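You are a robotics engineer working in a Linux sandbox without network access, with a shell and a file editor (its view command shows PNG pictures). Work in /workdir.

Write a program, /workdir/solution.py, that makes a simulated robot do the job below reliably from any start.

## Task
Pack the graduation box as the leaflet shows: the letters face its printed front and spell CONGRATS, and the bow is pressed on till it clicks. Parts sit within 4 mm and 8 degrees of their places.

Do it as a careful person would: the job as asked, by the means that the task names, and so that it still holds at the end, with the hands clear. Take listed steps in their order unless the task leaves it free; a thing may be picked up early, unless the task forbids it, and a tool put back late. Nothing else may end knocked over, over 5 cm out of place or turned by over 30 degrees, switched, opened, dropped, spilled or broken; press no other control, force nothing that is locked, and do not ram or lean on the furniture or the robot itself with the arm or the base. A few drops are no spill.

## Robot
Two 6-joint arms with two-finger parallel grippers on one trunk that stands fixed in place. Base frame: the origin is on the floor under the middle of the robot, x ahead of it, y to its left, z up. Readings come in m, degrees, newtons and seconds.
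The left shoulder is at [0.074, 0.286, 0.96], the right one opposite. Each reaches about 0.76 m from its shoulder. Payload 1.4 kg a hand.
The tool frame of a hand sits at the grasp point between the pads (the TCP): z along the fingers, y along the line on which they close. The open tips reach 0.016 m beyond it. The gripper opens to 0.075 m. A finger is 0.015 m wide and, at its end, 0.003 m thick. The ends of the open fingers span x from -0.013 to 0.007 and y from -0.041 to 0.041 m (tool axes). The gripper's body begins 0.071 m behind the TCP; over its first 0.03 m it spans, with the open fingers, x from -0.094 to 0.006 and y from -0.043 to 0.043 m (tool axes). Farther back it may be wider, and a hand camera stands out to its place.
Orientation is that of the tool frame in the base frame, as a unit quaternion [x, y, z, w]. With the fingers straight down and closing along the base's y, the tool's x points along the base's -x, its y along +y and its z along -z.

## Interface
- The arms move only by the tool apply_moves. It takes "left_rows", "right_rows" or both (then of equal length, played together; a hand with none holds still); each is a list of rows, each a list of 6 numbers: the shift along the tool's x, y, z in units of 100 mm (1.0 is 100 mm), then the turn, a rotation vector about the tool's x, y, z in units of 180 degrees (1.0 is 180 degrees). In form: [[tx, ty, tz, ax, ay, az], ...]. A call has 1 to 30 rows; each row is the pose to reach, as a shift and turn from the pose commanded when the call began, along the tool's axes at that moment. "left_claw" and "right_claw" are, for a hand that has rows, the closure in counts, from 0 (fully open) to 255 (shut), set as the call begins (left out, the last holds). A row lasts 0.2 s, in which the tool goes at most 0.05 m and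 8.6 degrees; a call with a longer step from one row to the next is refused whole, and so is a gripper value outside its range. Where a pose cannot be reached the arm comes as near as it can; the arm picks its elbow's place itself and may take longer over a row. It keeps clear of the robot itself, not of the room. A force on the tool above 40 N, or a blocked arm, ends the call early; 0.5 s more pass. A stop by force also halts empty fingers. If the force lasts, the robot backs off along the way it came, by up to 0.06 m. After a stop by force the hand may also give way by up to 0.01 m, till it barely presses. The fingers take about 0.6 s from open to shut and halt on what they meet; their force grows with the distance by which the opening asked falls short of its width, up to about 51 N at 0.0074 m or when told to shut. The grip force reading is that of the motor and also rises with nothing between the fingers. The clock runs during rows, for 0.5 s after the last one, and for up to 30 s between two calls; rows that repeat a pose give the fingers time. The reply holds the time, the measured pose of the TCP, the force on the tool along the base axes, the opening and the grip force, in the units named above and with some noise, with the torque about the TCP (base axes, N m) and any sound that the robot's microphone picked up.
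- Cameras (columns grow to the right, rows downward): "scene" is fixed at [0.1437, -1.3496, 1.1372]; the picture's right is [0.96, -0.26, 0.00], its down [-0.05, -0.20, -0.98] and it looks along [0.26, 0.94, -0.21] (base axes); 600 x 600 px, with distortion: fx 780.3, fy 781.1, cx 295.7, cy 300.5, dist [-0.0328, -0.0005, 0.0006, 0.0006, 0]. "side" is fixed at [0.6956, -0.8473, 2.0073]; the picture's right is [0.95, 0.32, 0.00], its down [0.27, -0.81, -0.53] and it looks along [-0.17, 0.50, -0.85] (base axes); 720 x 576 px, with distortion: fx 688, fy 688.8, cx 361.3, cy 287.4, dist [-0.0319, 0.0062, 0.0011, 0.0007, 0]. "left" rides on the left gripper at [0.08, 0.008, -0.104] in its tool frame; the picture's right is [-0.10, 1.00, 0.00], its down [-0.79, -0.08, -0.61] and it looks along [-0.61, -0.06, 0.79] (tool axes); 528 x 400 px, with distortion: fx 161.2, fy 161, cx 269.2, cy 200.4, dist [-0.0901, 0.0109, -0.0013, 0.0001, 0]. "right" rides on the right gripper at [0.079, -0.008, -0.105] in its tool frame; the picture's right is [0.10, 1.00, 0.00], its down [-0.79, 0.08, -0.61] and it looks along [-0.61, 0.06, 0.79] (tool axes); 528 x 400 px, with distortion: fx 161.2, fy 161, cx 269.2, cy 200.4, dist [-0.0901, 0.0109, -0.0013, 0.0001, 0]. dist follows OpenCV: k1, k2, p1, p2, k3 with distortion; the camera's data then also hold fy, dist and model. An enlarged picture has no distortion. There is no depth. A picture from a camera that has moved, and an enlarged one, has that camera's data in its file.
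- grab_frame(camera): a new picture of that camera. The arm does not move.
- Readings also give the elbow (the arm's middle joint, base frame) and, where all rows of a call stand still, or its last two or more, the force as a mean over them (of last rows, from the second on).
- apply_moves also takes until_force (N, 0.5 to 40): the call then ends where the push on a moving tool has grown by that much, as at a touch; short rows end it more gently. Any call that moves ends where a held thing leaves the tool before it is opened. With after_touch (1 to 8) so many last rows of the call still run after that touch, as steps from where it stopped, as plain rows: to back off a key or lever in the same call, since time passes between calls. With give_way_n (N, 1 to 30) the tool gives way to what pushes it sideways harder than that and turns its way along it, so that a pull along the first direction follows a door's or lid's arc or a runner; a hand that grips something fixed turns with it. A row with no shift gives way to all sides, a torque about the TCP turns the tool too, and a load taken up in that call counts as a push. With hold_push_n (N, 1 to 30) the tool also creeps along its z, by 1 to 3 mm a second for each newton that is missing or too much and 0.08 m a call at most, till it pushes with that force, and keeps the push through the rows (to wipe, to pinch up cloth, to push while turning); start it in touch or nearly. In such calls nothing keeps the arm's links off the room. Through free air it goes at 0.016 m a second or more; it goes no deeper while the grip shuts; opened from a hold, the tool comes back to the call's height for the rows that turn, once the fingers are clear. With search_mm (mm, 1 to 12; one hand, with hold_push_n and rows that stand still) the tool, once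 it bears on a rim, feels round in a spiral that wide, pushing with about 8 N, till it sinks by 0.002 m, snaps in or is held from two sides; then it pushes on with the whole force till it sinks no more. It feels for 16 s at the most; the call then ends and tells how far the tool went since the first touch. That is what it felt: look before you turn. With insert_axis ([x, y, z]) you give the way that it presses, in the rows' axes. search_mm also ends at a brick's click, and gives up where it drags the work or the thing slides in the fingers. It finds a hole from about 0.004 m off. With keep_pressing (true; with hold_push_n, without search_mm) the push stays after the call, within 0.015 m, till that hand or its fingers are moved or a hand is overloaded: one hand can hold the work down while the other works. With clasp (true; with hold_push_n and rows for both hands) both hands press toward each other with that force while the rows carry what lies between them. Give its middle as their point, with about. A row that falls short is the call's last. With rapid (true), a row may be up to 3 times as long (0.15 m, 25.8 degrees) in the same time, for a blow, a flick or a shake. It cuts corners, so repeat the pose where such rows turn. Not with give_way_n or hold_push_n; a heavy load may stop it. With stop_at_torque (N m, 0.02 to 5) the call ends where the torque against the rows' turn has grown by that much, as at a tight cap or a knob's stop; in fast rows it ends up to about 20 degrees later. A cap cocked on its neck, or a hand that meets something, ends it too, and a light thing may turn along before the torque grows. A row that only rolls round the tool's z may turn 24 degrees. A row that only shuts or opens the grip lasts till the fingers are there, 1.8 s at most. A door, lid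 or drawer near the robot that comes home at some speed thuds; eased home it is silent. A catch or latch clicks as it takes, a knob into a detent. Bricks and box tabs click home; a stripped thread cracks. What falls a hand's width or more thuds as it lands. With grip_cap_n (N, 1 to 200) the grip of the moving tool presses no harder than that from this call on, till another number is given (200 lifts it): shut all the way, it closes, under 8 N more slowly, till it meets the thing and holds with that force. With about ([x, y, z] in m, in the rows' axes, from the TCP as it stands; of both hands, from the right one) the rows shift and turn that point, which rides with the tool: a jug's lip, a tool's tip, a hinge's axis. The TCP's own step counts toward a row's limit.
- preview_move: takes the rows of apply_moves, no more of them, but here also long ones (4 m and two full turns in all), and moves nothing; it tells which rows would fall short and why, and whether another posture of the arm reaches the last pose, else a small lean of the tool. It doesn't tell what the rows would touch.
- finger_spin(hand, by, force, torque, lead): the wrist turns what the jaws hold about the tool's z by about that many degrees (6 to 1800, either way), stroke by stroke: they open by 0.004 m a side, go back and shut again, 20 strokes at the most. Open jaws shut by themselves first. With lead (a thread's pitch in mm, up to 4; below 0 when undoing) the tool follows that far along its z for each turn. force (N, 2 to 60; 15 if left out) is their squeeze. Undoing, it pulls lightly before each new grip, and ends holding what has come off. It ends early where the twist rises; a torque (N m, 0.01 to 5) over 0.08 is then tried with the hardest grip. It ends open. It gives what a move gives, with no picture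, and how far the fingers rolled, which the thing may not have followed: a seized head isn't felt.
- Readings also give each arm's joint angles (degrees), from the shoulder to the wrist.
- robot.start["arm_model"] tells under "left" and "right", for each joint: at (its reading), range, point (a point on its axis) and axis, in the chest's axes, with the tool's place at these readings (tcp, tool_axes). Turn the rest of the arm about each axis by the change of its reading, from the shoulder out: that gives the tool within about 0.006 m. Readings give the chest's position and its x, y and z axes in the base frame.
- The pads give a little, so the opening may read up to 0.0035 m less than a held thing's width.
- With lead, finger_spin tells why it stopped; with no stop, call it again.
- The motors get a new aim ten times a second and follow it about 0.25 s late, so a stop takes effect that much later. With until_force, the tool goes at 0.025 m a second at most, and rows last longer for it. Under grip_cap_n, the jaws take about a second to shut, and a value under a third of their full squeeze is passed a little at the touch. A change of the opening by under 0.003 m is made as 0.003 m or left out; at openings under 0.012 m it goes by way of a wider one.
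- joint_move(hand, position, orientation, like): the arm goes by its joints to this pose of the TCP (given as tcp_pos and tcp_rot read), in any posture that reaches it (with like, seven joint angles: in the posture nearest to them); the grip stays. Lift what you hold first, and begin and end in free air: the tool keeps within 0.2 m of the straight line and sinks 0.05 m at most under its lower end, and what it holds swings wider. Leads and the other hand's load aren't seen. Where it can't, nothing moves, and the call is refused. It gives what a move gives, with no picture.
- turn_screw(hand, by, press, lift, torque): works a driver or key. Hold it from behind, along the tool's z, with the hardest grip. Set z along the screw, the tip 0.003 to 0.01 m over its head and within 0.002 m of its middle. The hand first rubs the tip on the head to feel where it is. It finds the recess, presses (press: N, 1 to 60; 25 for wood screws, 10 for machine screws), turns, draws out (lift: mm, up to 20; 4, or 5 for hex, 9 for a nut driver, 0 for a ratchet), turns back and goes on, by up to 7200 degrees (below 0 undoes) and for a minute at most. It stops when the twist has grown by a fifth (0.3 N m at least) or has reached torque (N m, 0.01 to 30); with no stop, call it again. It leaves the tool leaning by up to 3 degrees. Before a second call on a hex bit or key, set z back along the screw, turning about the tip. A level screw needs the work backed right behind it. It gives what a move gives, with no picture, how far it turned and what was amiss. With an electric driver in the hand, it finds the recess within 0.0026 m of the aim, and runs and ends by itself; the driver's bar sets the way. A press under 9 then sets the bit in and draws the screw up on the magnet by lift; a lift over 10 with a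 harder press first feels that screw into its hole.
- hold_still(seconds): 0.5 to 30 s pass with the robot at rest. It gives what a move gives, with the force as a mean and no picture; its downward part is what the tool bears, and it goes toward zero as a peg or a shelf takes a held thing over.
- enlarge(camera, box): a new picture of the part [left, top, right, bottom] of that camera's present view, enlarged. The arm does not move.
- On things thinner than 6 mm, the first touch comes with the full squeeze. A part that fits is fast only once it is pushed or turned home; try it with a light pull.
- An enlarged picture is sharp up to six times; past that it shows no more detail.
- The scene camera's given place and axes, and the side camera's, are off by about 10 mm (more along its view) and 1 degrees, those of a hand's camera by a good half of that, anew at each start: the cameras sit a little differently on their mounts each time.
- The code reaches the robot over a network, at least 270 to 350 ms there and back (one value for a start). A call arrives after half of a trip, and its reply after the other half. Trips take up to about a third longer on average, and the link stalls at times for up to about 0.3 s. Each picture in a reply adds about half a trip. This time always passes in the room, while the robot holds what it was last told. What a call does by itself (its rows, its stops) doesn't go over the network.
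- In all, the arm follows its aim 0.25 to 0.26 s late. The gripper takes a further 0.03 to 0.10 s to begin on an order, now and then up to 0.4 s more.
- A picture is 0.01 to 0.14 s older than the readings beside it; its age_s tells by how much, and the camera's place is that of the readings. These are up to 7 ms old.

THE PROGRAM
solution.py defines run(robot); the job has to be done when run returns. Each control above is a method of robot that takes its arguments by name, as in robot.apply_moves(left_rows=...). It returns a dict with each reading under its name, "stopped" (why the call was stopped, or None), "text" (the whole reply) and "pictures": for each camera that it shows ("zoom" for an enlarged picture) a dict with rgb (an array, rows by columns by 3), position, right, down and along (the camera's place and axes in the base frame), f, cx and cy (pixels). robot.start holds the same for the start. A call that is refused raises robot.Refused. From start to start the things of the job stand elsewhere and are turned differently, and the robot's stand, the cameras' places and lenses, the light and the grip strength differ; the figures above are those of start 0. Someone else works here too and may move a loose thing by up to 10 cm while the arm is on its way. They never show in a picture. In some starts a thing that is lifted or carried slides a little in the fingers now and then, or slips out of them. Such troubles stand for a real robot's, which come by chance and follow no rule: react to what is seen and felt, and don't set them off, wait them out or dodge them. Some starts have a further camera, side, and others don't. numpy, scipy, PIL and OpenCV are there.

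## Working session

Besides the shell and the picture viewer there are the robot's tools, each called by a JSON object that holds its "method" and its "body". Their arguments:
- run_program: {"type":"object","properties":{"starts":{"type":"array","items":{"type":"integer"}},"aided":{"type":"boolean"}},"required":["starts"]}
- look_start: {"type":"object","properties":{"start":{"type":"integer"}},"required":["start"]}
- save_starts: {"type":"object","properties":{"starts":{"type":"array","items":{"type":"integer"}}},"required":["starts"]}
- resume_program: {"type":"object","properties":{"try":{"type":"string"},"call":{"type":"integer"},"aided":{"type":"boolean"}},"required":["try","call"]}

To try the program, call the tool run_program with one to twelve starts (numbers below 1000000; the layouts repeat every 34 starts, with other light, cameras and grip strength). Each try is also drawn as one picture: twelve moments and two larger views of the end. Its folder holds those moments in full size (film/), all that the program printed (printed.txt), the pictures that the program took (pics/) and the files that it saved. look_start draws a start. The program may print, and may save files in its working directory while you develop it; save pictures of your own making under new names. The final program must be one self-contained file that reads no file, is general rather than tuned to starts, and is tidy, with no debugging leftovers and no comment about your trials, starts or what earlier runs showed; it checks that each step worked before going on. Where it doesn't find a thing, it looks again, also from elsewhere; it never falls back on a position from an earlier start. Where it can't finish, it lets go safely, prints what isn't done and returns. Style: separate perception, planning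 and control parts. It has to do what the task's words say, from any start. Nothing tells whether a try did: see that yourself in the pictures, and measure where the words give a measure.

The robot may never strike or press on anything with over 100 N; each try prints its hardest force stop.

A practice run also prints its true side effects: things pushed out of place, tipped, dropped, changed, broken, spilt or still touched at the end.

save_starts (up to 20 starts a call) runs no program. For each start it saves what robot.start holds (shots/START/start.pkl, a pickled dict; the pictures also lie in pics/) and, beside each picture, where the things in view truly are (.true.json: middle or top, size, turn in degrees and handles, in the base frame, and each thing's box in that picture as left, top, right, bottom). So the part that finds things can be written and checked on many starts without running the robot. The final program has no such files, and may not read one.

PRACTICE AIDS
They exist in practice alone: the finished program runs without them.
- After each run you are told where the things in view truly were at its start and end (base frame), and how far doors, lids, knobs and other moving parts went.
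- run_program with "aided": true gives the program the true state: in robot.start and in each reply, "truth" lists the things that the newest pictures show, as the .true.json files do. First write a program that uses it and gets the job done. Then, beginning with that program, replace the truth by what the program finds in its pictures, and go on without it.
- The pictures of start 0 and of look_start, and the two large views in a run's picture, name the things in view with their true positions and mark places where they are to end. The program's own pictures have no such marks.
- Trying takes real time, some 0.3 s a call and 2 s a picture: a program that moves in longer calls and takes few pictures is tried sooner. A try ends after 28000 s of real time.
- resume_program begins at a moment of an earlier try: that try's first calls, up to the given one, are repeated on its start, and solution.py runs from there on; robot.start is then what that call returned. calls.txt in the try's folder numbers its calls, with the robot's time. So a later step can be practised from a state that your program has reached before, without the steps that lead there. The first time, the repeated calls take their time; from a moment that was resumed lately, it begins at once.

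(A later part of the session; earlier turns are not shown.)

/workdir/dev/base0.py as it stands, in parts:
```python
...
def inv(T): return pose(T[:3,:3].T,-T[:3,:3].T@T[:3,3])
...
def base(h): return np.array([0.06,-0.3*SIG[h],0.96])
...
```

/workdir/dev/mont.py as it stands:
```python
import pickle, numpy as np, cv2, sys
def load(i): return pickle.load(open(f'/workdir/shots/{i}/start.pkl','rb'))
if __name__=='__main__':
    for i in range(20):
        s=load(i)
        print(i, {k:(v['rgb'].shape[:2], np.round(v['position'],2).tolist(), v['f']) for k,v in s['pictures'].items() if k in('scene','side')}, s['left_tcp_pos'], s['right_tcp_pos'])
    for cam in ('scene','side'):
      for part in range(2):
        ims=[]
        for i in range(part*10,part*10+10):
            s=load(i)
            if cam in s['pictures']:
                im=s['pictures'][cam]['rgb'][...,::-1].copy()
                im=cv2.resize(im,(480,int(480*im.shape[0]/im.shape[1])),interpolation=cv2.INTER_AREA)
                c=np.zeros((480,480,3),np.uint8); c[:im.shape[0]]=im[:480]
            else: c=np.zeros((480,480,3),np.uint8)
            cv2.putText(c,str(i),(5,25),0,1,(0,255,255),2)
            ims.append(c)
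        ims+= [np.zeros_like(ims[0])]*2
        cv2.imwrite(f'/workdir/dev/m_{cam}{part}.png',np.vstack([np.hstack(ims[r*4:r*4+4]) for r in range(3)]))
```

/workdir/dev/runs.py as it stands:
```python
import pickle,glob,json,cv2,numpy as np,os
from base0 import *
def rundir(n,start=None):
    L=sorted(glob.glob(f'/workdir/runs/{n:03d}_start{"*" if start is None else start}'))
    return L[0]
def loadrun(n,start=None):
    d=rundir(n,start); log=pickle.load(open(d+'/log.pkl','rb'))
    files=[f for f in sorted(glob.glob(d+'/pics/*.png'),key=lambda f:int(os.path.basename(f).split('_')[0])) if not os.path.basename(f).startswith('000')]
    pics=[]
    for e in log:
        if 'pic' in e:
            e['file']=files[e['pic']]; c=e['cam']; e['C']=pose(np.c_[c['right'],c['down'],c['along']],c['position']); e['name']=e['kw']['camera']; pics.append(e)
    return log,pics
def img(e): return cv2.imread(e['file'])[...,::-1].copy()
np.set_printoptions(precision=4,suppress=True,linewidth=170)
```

View /workdir/dev/g.png

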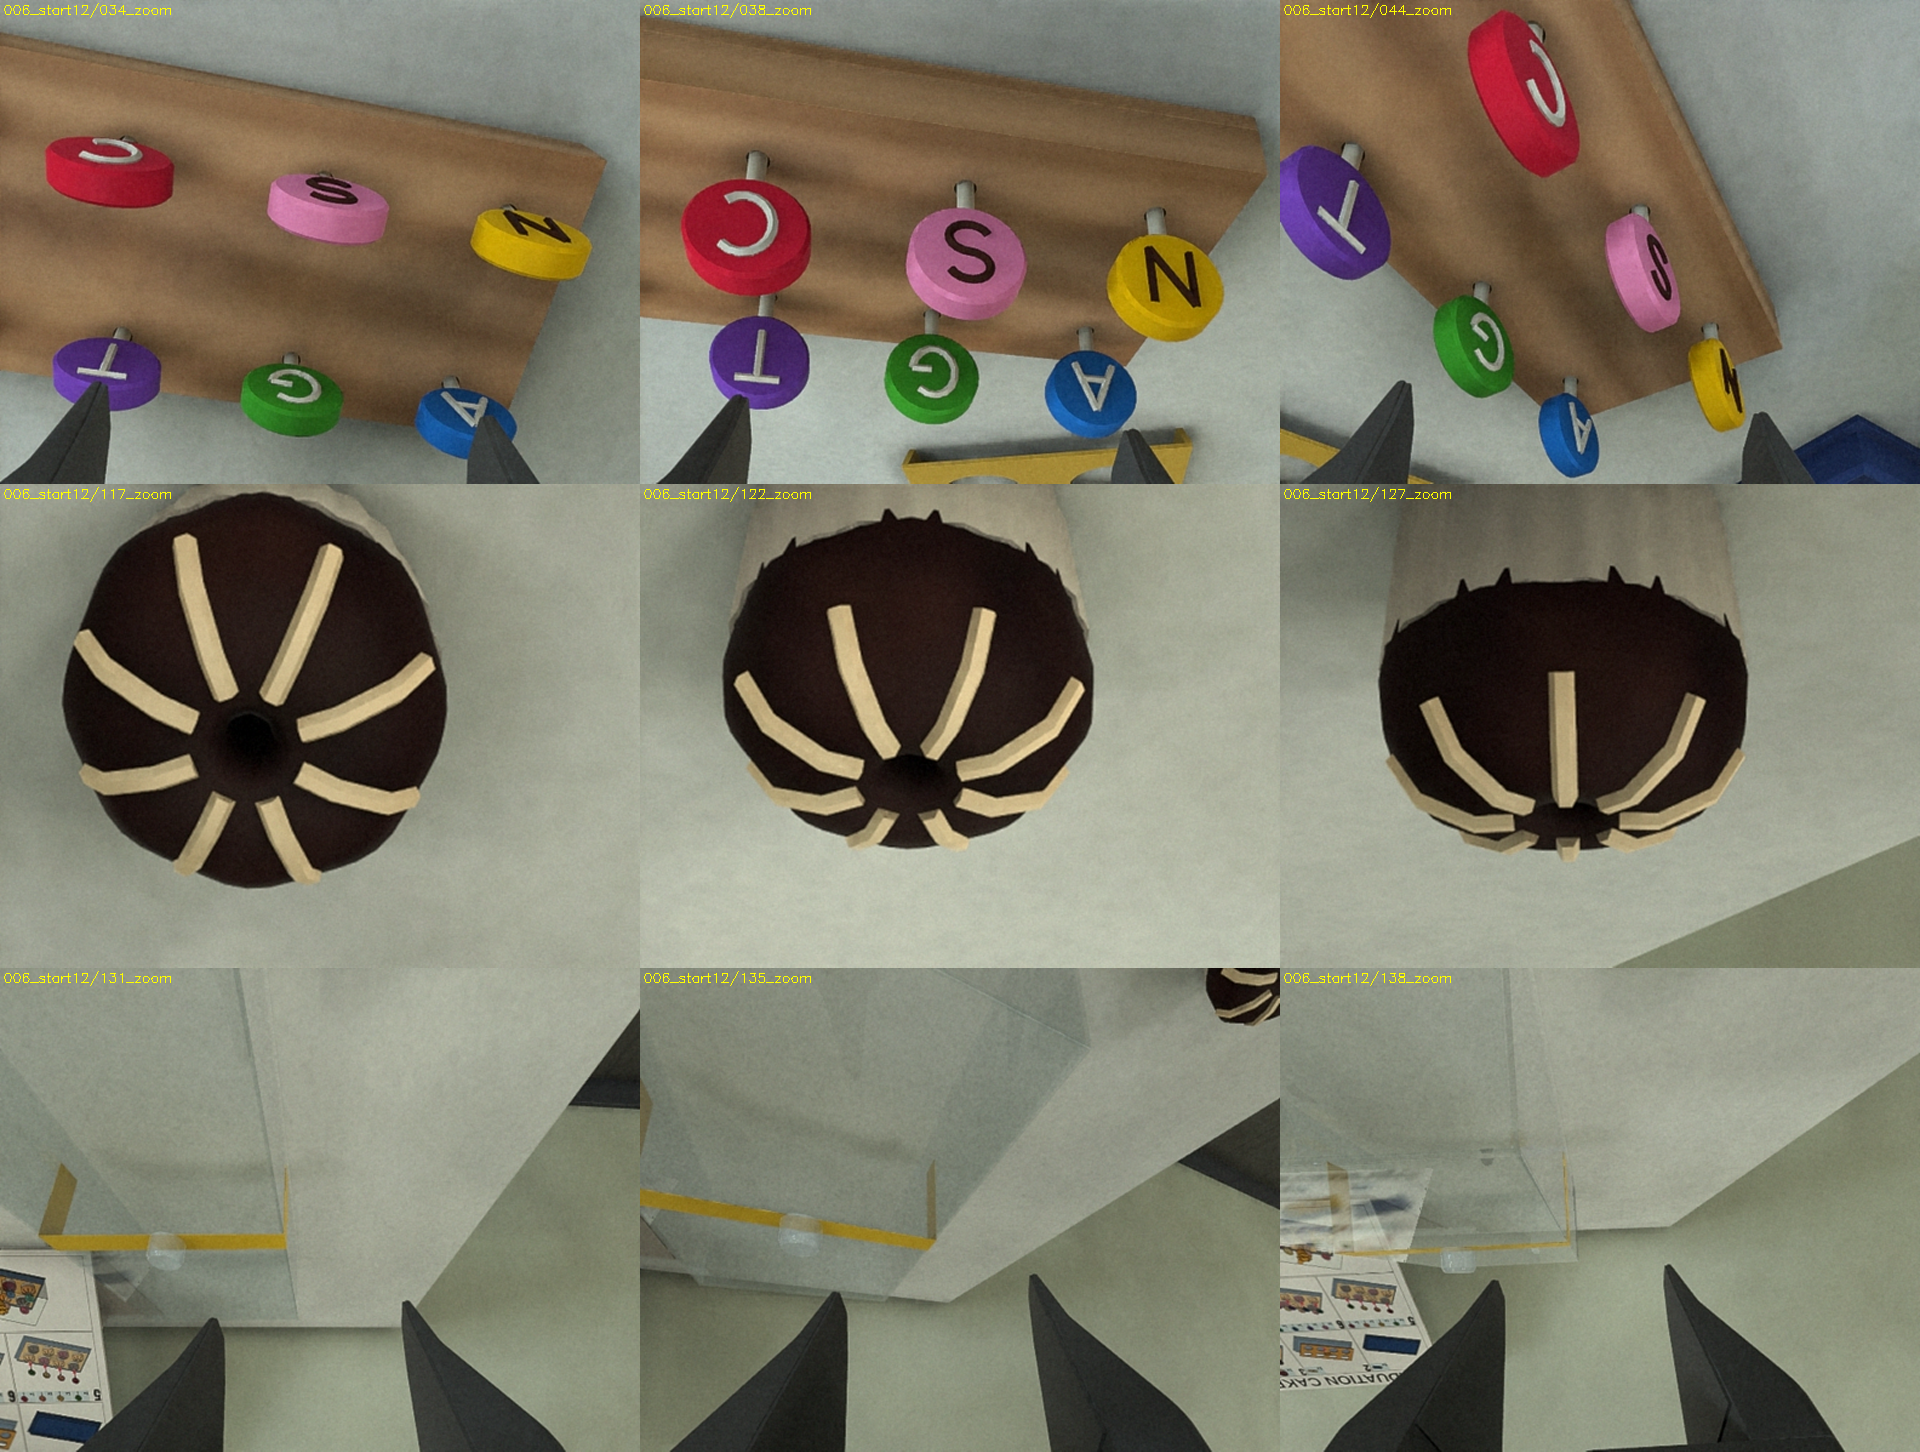

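```bash
cd /workdir/dev; python3 -c "
from runs import *
from mont import load
s=load(12)
print({k:v for k,v in s['pictures']['left'].items() if k!='rgb'})
print([k for k in s])
log,pics=loadrun(7,12)
print(pics[3]['cam'], pics[3]['kw'], img(pics[3]).shape)
print({k:v for k,v in pics[3]['last'].items() if k!='truth'})
log,pics=loadrun(6,12)
for e in pics[-12:]: print(e['kw'],img(e).shape,round(e['cam']['f']),np.percentile(img(e).reshape(-1,3),80,axis=0))
"; head -5 ../runs/007_start12/calls.txt | cut -c1-200; cat e9.py | head -40
```

```text
{'position': array([ 0.1887, -0.0357,  1.0583]), 'right': array([ 0.1162,  0.9931, -0.0126]), 'down': array([ 0.7757, -0.0828,  0.6257]), 'along': array([ 0.6203, -0.0825, -0.78  ]), 'f': 161.2, 'cx': 269.2, 'cy': 200.4, 'fy': 161.0, 'dist': array([-0.0901,  0.0109, -0.0013,  0.0001,  0.    ]), 'model': 'radial', 'age_s': 0.037}
['stopped', 'text', 'clock', 'left_tcp_pos', 'left_tcp_rot', 'left_force', 'left_moment', 'left_finger_gap', 'left_gripper_force', 'left_joint angles', 'left_elbow', 'right_tcp_pos', 'right_tcp_rot', 'right_force', 'right_moment', 'right_finger_gap', 'right_gripper_force', 'right_joint angles', 'right_elbow', 'chest position', 'chest axes', 'pictures', 'arm_model']
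{'position': array([ 0.2219, -0.1299,  0.8989]), 'right': array([-0.3451,  0.9322, -0.1088]), 'down': array([0.308 , 0.2219, 0.9251]), 'along': array([ 0.8865,  0.2857, -0.3637]), 'f': 205.8, 'cx': 262.8, 'cy': 282.9, 'age_s': 0.03} {'camera': 'right', 'box': [100, 20, 440, 277]} (399, 528, 3)
{'stopped': None, 'text': "clock: 25.6\nleft_tcp_pos: [0.3468, 0.4222, 0.947]\nleft_tcp_rot: [-0.094, 0.993, 0.007, 0.069]\nleft_force: [1.8, 0.9, 0.4]\nleft_mean force: [1.97, 1.14, 0.74]\nleft_moment: [0.01, 0.07, 0.03]\nleft_finger_gap: 0.075\nleft_gripper_force: 0.1\nleft_joint angles: [-22.3, 11.2, 0.0, 99.0, 62.1, 88.5, -11.3]\nleft_elbow: [0.1261, 0.3268, 1.2191]\nright_tcp_pos: [0.3387, -0.0919, 0.8493]\nright_tcp_rot: [-0.137, 0.953, 0.008, 0.271]\nright_force: [1.9, 1.4, -0.3]\nright_mean force: [1.4, 1.18, -0.21]\nright_moment: [-0.07, 0.05, 0.03]\nright_finger_gap: 0.057\nright_gripper_force: 0.0\nright_joint angles: [41.7, 9.5, 0.0, 128.2, 14.8, 105.9, 21.3]\nright_elbow: [0.1069, -0.2579, 1.2201]\nright joints allow a turn about the tool's z of: [100.0, -150.0]\nchest position: [-0.0001, -0.0001, 0.96]\nchest axes: [[1.0, 0.0, 0.0], [0.0, 1.0, 0.0], [0.0, 0.0, 1.0]]", 'clock': 25.6, 'left_tcp_pos': [0.3468, 0.4222, 0.947], 'left_tcp_rot': [-0.094, 0.993, 0.007, 0.069], 'left_force': [1.8, 0.9, 0.4], 'left_mean force': [1.97, 1.14, 0.74], 'left_moment': [0.01, 0.07, 0.03], 'left_finger_gap': 0.075, 'left_gripper_force': 0.1, 'left_joint angles': [-22.3, 11.2, 0.0, 99.0, 62.1, 88.5, -11.3], 'left_elbow': [0.1261, 0.3268, 1.2191], 'right_tcp_pos': [0.3387, -0.0919, 0.8493], 'right_tcp_rot': [-0.137, 0.953, 0.008, 0.271], 'right_force': [1.9, 1.4, -0.3], 'right_mean force': [1.4, 1.18, -0.21], 'right_moment': [-0.07, 0.05, 0.03], 'right_finger_gap': 0.057, 'right_gripper_force':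 0.0, 'right_joint angles': [41.7, 9.5, 0.0, 128.2, 14.8, 105.9, 21.3], 'right_elbow': [0.1069, -0.2579, 1.2201], "right joints allow a turn about the tool's z of": [100.0, -150.0], 'chest position': [-0.0001, -0.0001, 0.96], 'chest axes': [[1.0, 0.0, 0.0], [0.0, 1.0, 0.0], [0.0, 0.0, 1.0]]}
{'camera': 'left', 'box': [173, 70, 376, 223]} (399, 528, 3) 379 [154. 156. 141.]
{'camera': 'left', 'box': [155, 68, 395, 250]} (399, 528, 3) 315 [159. 159. 144.]
{'camera': 'left', 'box': [140, 45, 404, 246]} (399, 528, 3) 277 [143. 145. 130.]
{'camera': 'left', 'box': [115, 28, 419, 258]} (399, 528, 3) 233 [158. 161. 144.]
{'camera': 'left', 'box': [134, 45, 400, 246]} (399, 528, 3) 275 [146. 146. 132.]
{'camera': 'left', 'box': [239, 124, 303, 172]} (399, 528, 3) 1294 [162. 164. 146.]
{'camera': 'left', 'box': [239, 127, 304, 177]} (399, 528, 3) 1248 [164. 166. 147.]
{'camera': 'left', 'box': [237, 121, 303, 172]} (399, 528, 3) 1215 [186. 189. 171.]
{'camera': 'left', 'box': [234, 122, 304, 175]} (399, 528, 3) 1170 [167. 170. 154.]
{'camera': 'left', 'box': [131, 46, 400, 249]} (399, 528, 3) 272 [161. 165. 148.]
{'camera': 'left', 'box': [138, 58, 404, 259]} (399, 528, 3) 278 [141. 146. 127.]
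{'camera': 'left', 'box': [121, 48, 418, 273]} (399, 528, 3) 243 [158. 162. 145.]
1 4.1 s apply_moves
2 6.2 s apply_moves
3 9.4 s apply_moves
4 10.5 s apply_moves
5 10.8 s enlarge
def run(robot):
    b=Bot(robot)
    try: body(b,robot)
    finally: b.save()
def both(b,Q,tag):
    kw={}
    for h in SIG:
        C=inv(b.cmd[h]); rows=[]
        for q in Q[h]:
            T=fk(h,q); D=C@T; rows.append([float(x) for x in list(D[:3,3]/0.1)+list(logR(D[:3,:3])/np.pi)])
        b.cmd[h]=T; kw[h+'_rows']=rows
    b.call('apply_moves',**kw); b.log[-1]['u']={h:Q[h][-1] for h in SIG}; b.log[-1]['tag']=tag
def jac(h,q):
    T=fk(h,q); J=[]
    for j in range(6):
        B=fk(h,q+np.eye(6)[j]*1e-5); J.append(np.r_[B[:3,3]-T[:3,3],logR(B[:3,:3]@T[:3,:3].T)]/1e-5)
    return np.array(J).T
def body(b,robot):
    rng=np.random.default_rng(0); D=np.radians([0.3,1.6,1.0,1.1,0.9,0.8])
    for h in SIG: b.goj(h,pose(tool(0,10),[0.35,-0.35*SIG[h],0.95]))
    for trial in range(24):
        mode=('frozen','moving')[trial%2]; n=(1,3,6)[trial//2%3]; dz=(0.015,0.007)[trial//6%2]
        q={}
        for h in SIG:
            while True:
                r=rng.uniform(0.42,0.6); tilt=max(8,(r-0.47)*260+rng.uniform(0,6)); az=rng.uniform(-10,20)*SIG[h]
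                T=pose(tool(az-rng.uniform(0,35)*SIG[h],tilt+5),base(h)+[r*np.cos(np.radians(az)),r*np.sin(np.radians(az)),-0.06 if h=='right' else -0.02])
                if ik(h,T) is not None and ik(h,T)[2]>0.6: break
            b.goj(h,T); b.call('joint_move',hand=h,position=[float(x) for x in T[:3,3]],orientation=[float(x) for x in Rot.from_matrix(T[:3,:3]).as_quat()]); b.cmd[h]=T
        q={h:qq(b.last,h) for h in SIG}; both(b,{h:[q[h]] for h in SIG},'centre')
        q={h:qq(b.last,h) for h in SIG}
        for k in range(5):
            Q={}; want={}
            for h in SIG:
                J=jac(h,q[h])[:3]; dq=np.zeros(6); v=np.array([0,0,-dz*(0.8 if dz>0.01 else 1)])
                if mode=='moving': dq[2]=np.radians(1.0)
                dq[[0,1,3]]=np.linalg.solve(J[:,[0,1,3]],v-J@dq); dq[0]=0
                lead=D*np.sign(dq)
                Q[h]=[q[h]+lead+dq*(i+1)/n for i in range(n)]; Q[h].append(Q[h][-1]); q[h]=q[h]+dq; want[h]=(q[h],dq)
            both(b,Q,'%s n%d dz%d'%(mode,n,dz*1e3)); b.log[-1]['want']=want; b.log[-1]['k']=k
```

```bash
mkdir -p /workdir/src; cd /workdir/src
cat > 10_geometry.py <<'EOF'
"""Packs the graduation cake box: insert, cakes, letter picks, lid and bow."""
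import itertools
from dataclasses import dataclass

import cv2
import numpy as np
from scipy.optimize import least_squares
from scipy.spatial.transform import Rotation

MM = 0.001
DEG = np.pi / 180
X, Y, Z = range(3)


class Trouble(Exception):
    """A step did not work as planned."""


# ======================================================================================
# Geometry. Poses are 4 x 4 matrices, or stacks of them.
# ======================================================================================

def turn(axis, angle):
    angle = np.asarray(angle, float)
    pose = np.zeros(angle.shape + (4, 4)) + np.eye(4)
    i, j = (axis + 1) % 3, (axis + 2) % 3
    pose[..., i, i] = pose[..., j, j] = np.cos(angle)
    pose[..., j, i], pose[..., i, j] = np.sin(angle), -np.sin(angle)
    return pose


def shift(x=0.0, y=0.0, z=0.0):
    offset = np.stack(np.broadcast_arrays(x, y, z), -1)
    pose = np.zeros(offset.shape[:-1] + (4, 4)) + np.eye(4)
    pose[..., :3, 3] = offset
    return pose


def upright(x, y, z, yaw=0.0):
    return shift(x, y, z) @ turn(Z, yaw)


def inverse(pose):
    return np.linalg.inv(pose)


def screw(twist):
    """The pose of a shift (first three numbers) and a rotation vector (last three)."""
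    twist = np.asarray(twist, float)
    pose = shift(twist[..., 0], twist[..., 1], twist[..., 2])
    pose[..., :3, :3] = Rotation.from_rotvec(twist[..., 3:]).as_matrix()
    return pose


def unscrew(pose):
    return np.concatenate([pose[..., :3, 3], Rotation.from_matrix(pose[..., :3, :3]).as_rotvec()], -1)


def carry(pose, points):
    """Points of a frame, given in the frame that the pose refers to."""
    points = np.asarray(points, float)
    if points.ndim == 1:
        return pose[..., :3, :3] @ points + pose[..., :3, 3]
    return points @ np.swapaxes(pose[..., :3, :3], -1, -2) + pose[..., None, :3, 3]


def origin(pose):
    return pose[..., :3, 3]


def heading(pose):
    return np.arctan2(pose[..., 1, 0] - pose[..., 0, 1], pose[..., 0, 0] + pose[..., 1, 1])


def lean(pose):
    return np.arccos(np.clip(pose[..., 2, 2], -1, 1))


def wrap(angle, period=2 * np.pi):
    return (angle + period / 2) % period - period / 2


def length(vectors):
    return np.linalg.norm(vectors, axis=-1)


def apart(a, b):
    """Horizontal distance of two poses."""
    return length(origin(a)[..., :2] - origin(b)[..., :2])


def ramp(value, low, high):
    return np.clip((value - low) / (high - low), 0, 1)


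def rectangle(half_x, half_y, z, per_side=1):
    corners = np.array([[1, 1], [-1, 1], [-1, -1], [1, -1], [1, 1]]) * [half_x, half_y]
    flat = np.concatenate([np.linspace(a, b, per_side, endpoint=False) for a, b in zip(corners, corners[1:])])
    return np.c_[flat, np.full(len(flat), z)]


def circle(radius, z, x=0.0, y=0.0, count=24):
    angle = np.arange(count) * 2 * np.pi / count
    return np.c_[x + radius * np.cos(angle), y + radius * np.sin(angle), np.full(count, z)]


def lattice(*axes):
    """All combinations of the given values, one to a row."""
    return np.stack(np.meshgrid(*axes, indexing="ij"), -1).reshape(-1, len(axes))
EOF
cat > 20_robot.py <<'EOF'


# ======================================================================================
# The robot's model
# ======================================================================================

JOINT_LOW = np.array([-140, -70, 24, -83, 8, -112]) * DEG
JOINT_HIGH = np.array([140, 112, 165, 84, 172, 112]) * DEG
UPPER_ARM, FOREARM, FOREARM_OFFSET, WRIST_LINK = 0.264, 0.245, 0.06, 0.074
SHOULDER_OUT = 0.02
FLANGE_TO_TCP = np.array([0.044, 0.0, 0.1663])
FULL_GAP = 0.075

# Sections of a finger in the tool frame (mm): z, x of its back, x of its front, inner y, outer y.
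FINGER = np.array([[16, 4, -7, 0, 2.8], [14, 4, -9.3, 0, 3.2], [8, 4, -14.5, 0, 4.25], [0, 4, -21.5, 0.1, 5.7],
                   [-10, 4, -30.4, 0.8, 7.35], [-25, 4.4, -43.5, 1.7, 13.3], [-42, 4.4, -61.2, 2.9, 20.6]]) * MM


def finger_solids(gap):
    """Both fingers as convex pieces."""
    solids = []
    for side in (1, -1):
        sections = [lattice([back, front], side * (gap / 2 + np.array([inner, outer])), [z])
                    for z, back, front, inner, outer in FINGER]
        solids += [np.r_[a, b] for a, b in zip(sections, sections[1:])]
    return solids


def tool_pose(point, azimuth, tilt):
    """The hand with level jaws and its fingers swung from straight down towards the azimuth."""
    point = np.asarray(point, float)
    return upright(point[..., 0], point[..., 1], point[..., 2], azimuth) @ turn(Y, np.pi - np.asarray(tilt))


def gravity_load(joints):
    """Torque of the arm's own weight on the shoulder and the elbow."""
    forearm = joints[..., 1] + joints[..., 2]
    elbow = 1.48 * np.sin(forearm + joints[..., 3]) + 4.76 * np.sin(forearm) - 1.34 * np.cos(forearm)
    return np.stack([elbow + 8.0 * np.sin(joints[..., 1]), elbow], -1)


class Kinematics:
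    """One arm: its nominal chain, which the readings follow, and the errors found by calibration."""

    def __init__(self, side, chest):
        self.sign = 1 if side == "right" else -1
        self.base = np.asarray(chest) + [0.06, -0.3 * self.sign, 0.0]
        self.offsets = np.zeros(6)
        self.flex = np.zeros(2)
        self.mount = np.eye(4)
        self.camera_in_hand = np.eye(4)

    def forward(self, joints):
        q = np.moveaxis(np.asarray(joints), -1, 0)
        return (shift(*self.base) @ turn(Z, self.sign * q[0]) @ shift(SHOULDER_OUT) @ turn(Y, q[1])
                @ shift(z=UPPER_ARM) @ turn(Y, q[2]) @ shift(-FOREARM_OFFSET, 0, FOREARM) @ turn(Y, q[3])
                @ shift(z=WRIST_LINK) @ turn(X, self.sign * (q[4] - np.pi / 2)) @ turn(Z, self.sign * q[5])
                @ shift(*FLANGE_TO_TCP))

    def backward(self, pose):
        wrist = carry(pose, -FLANGE_TO_TCP) - self.base
        azimuth = np.arctan2(wrist[..., 1], wrist[..., 0])
        local = turn(Z, -azimuth) @ pose
        pitch = np.arctan2(local[..., 0, 2], local[..., 2, 2]) % (2 * np.pi)
        swing = -np.arcsin(np.clip(local[..., 1, 2], -1, 1))
        roll = np.arctan2(local[..., 1, 0], local[..., 1, 1])
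        out = length(wrist[..., :2]) - SHOULDER_OUT - WRIST_LINK * np.sin(pitch)
        up = wrist[..., 2] - WRIST_LINK * np.cos(pitch)
        lower = np.hypot(FOREARM_OFFSET, FOREARM)
        bend = np.arccos(np.clip((out ** 2 + up ** 2 - UPPER_ARM ** 2 - lower ** 2) / (2 * UPPER_ARM * lower), -1, 1))
        shoulder = np.arctan2(out, up) - np.arctan2(lower * np.sin(bend), UPPER_ARM + lower * np.cos(bend))
        elbow = bend + np.arctan2(FOREARM_OFFSET, FOREARM)
        return np.stack([self.sign * azimuth, shoulder, elbow, pitch - shoulder - elbow,
                         np.pi / 2 + self.sign * swing, self.sign * roll], -1)

    def error(self, joints):
        error = np.zeros_like(joints) + self.offsets
        error[..., 1:3] += self.flex * gravity_load(joints)
        return error

    def camera(self, joints):
        return self.forward(joints + self.error(joints)) @ self.mount

    def hand(self, joints):
        """Where the fingers truly are at these joint readings."""
        return self.camera(joints) @ inverse(self.camera_in_hand)

    def joints(self, hand):
        """The joint readings that put the fingers there."""
        true = self.backward(hand @ self.camera_in_hand @ inverse(self.mount))
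        return true - self.error(true - self.error(true))

    def margin(self, hand):
        """Angle to the nearest joint limit; negative out of reach."""
        joints = self.joints(hand)
        true = joints + self.error(joints)
        low = np.minimum(joints, true + 2 * DEG) - JOINT_LOW
        return np.minimum(low, JOINT_HIGH - joints).min(-1)

    def azimuth(self, point):
        return np.arctan2(point[..., 1] - self.base[1], point[..., 0] - self.base[0])

    def jacobian(self, joints, point):
        """Motion of a point of the hand, and turn of the hand, for each joint (base axes)."""
        step = 1e-4
        here, there = self.hand(joints), self.hand(joints + step * np.eye(6))
        return np.c_[carry(there, point) - carry(here, point), unscrew(there @ inverse(here))[:, 3:]].T / step
EOF
cat > 60_control.py <<'EOF'


# ======================================================================================
# Control
# ======================================================================================

class Friction:
    """How far a joint's command has to run ahead of the joint, refined from every free move."""

    LEAST_STEP = np.array([0.3, 0.7, 0.5, 0.9, 0.6, 0.6]) * DEG
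    SCATTER = np.array([0.08, 0.25, 0.17, 0.25, 0.18, 0.25]) * DEG

    def __init__(self):
        self.learned = np.zeros((2, 6))
        self.count = np.zeros((2, 6))

    def lead(self, joints, direction):
        band = np.array([0.3, 0.45 + 0.12 * abs(gravity_load(joints)[0]), 1.1, 1.3, 1.05, 1.05]) * DEG
        sag = np.array([0, -0.3, -0.3, 0, 0, 0]) * DEG
        back, forth = self.learned
        return sag + (forth + back) / 2 + direction * (band + (forth - back) / 2)

    def learn(self, direction, miss):
        for joint in np.flatnonzero(direction):
            index = (int(direction[joint] > 0), joint)
            self.count[index] += 1
            self.learned[index] += np.clip(miss[joint], -DEG, DEG) * max(1 / (self.count[index] + 1), 0.15)


class Arm:
    """Moves one arm along paths of joint angles and works its gripper."""

    SUBSETS = [list(joints) for size in range(1, 7) for joints in itertools.combinations(range(6), size)]

    def __init__(self, robot, side):
        self.robot, self.side = robot, side
        self.model = Kinematics(side, robot.start["chest position"])
        self.friction = Friction()
        self.note(robot.start)
        self.command = self.joints.copy()

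    def note(self, reply):
        self.reply = reply
        self.reading = shift(*reply[self.side + "_tcp_pos"])
        self.reading[:3, :3] = Rotation.from_quat(reply[self.side + "_tcp_rot"]).as_matrix()
        self.joints = self.model.backward(self.reading)
        self.gap = reply[self.side + "_finger_gap"]

    @property
    def pose(self):
        return self.model.hand(self.joints)

    def strides(self, first, second, metres, angle):
        """How many steps of that size lie between two sets of joint angles."""
        poses = self.model.forward(np.linspace(first, second, 9))
        steps = unscrew(inverse(poses[:-1]) @ poses[1:])
        return 8 * max(length(steps[:, :3]).max() / metres, length(steps[:, 3:]).max() / angle)

    def send(self, commands, **options):
        """Plays joint commands as rows. Returns why the robot stopped early, if it did."""
        rows = [self.command]
        for command in commands:
            count = int(self.strides(rows[-1], command, 0.046, 8 * DEG)) + 1
            rows += list(np.linspace(rows[-1], command, count + 1)[1:])
        for start in range(1, len(rows), 30):
            chunk = np.array(rows[start:start + 30])
            steps = unscrew(inverse(self.model.forward(self.command)) @ self.model.forward(chunk))
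            options[self.side + "_rows"] = (steps / ([0.1] * 3 + [np.pi] * 3)).tolist()
            self.note(self.robot.apply_moves(**options))
            if self.reply["stopped"]:
                self.command = self.joints + self.friction.lead(self.joints, 0)
                return self.reply["stopped"]
            self.command = chunk[-1]
        return None

    def anchor(self):
        """States the present command outright: rows are relative, and their rounding adds up."""
        pose = self.model.forward(self.command)
        try:
            self.note(self.robot.joint_move(hand=self.side, position=origin(pose).tolist(),
                                            orientation=Rotation.from_matrix(pose[:3, :3]).as_quat().tolist(),
                                            like=np.insert(self.command / DEG, 2, 0).tolist()))
        except self.robot.Refused:
            pass

    def follow(self, path, free=True, **options):
        """Drives the joints through the path, each command leading its joint by the friction."""
        commands, previous = [], self.joints
        direction, run = np.zeros(6), np.zeros(6)
        for joints in path:
            step = joints - previous
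            moving = np.abs(step) > 1e-5
            run = np.where(moving & (np.sign(step) != direction), 0, run) + np.abs(step)
            direction = np.where(moving, np.sign(step), direction)
            commands.append(joints + self.friction.lead(joints, direction))
            previous = joints
        stopped = self.send(commands + commands[-1:], **options)
        if free and not stopped:
            self.friction.learn(direction * (run > 1.5 * DEG), path[-1] - self.joints)
        return stopped

    def ramp_to(self, joints, stride):
        """A path from here to there that starts and ends gently."""
        count = int(1.4 * self.strides(self.joints, joints, stride, 6 * DEG)) + 2
        share = np.linspace(0, 1, count + 1)[1:, None]
        return self.joints + (joints - self.joints) * (share - 0.7 * np.sin(2 * np.pi * share) / (2 * np.pi))

    def travel(self, pose, stride=0.035, **options):
        return self.follow(self.ramp_to(self.model.joints(pose), stride), **options)

    def best_joints(self, pose, point, tolerance):
        """Joint angles near the pose in which each joint either stays or slips a full step."""
        goal = self.model.joints(pose)
        jacobian = self.model.jacobian(goal, point) / np.asarray(tolerance)[:, None]
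        rest = jacobian @ (goal - self.joints)
        best, lowest = self.joints, rest @ rest
        for subset in self.SUBSETS:
            columns = jacobian[:, subset]
            step = np.linalg.lstsq(columns, rest, rcond=None)[0]
            step = np.sign(step) * np.maximum(np.abs(step), Friction.LEAST_STEP[subset])
            cost = np.sum((rest - columns @ step) ** 2) + np.sum((columns * Friction.SCATTER[subset]) ** 2)
            if cost < lowest:
                best, lowest = self.joints.copy(), cost
                best[subset] += step
        return best

    def place(self, pose, point=(0, 0, 0), tolerance=(MM, MM, 2.5 * MM, DEG, DEG, DEG), stride=0.008, **options):
        """A short, exact move. The point is the place on the hand that matters."""
        joints = self.best_joints(pose, point, tolerance)
        if np.array_equal(joints, self.joints):
            return None
        return self.follow(self.ramp_to(joints, stride), **options)

    def jaws(self, gap):
        return {self.side + "_claw": int(np.clip(round(255 * (1 - gap / FULL_GAP)), 0, 255))}

    def open_to(self, gap):
        self.send([self.command] * 2, **self.jaws(gap))

    def grip(self, force):
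        self.send([self.command] * 2, grip_cap_n=force, **self.jaws(0))
EOF
cd ..; python3 - <<'EOF'
import numpy as np
g={}
exec(open('src/10_geometry.py').read()+open('src/20_robot.py').read(),g); globals().update(g)
k=Kinematics('left',[0,0,.96])
for r in (.25,.3,.36,.42,.48):
    print(r,[(z,[t for t in range(-20,50,5) if k.margin(tool_pose(k.base*[1,1,0]+[r,0,z],0,t*DEG))>0][::1][:1]+[t for t in range(-20,50,5) if k.margin(tool_pose(k.base*[1,1,0]+[r,0,z],0,t*DEG))>0][-1:]) for z in (.77,.88,1.0,1.05,1.1)])
q=np.random.uniform(JOINT_LOW,JOINT_HIGH,(5,6))*[.3,.3,1,1,1,1]; print(np.round(k.backward(k.forward(q))-q,6))
EOF
```

```text
0.25 [(0.77, [-20, 35]), (0.88, [-20, 45]), (1.0, [0, 45]), (1.05, [10, 45]), (1.1, [25, 45])]
0.3 [(0.77, [-20, 45]), (0.88, [-20, 45]), (1.0, [0, 45]), (1.05, [10, 45]), (1.1, [20, 45])]
0.36 [(0.77, [-20, 45]), (0.88, [-15, 45]), (1.0, [5, 45]), (1.05, [15, 45]), (1.1, [25, 45])]
0.42 [(0.77, [-15, 45]), (0.88, [-5, 45]), (1.0, [10, 45]), (1.05, [20, 45]), (1.1, [30, 45])]
0.48 [(0.77, [0, 45]), (0.88, [5, 45]), (1.0, [20, 45]), (1.05, [30, 45]), (1.1, [35, 45])]
[[ 0. -0.  0.  0.  0.  0.]
 [ 0. -0.  0.  0.  0.  0.]
 [-0. -0.  0.  0.  0.  0.]
 [-0. -0.  0. -0.  0.  0.]
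 [-0. -0.  0. -0. -0.  0.]]
```

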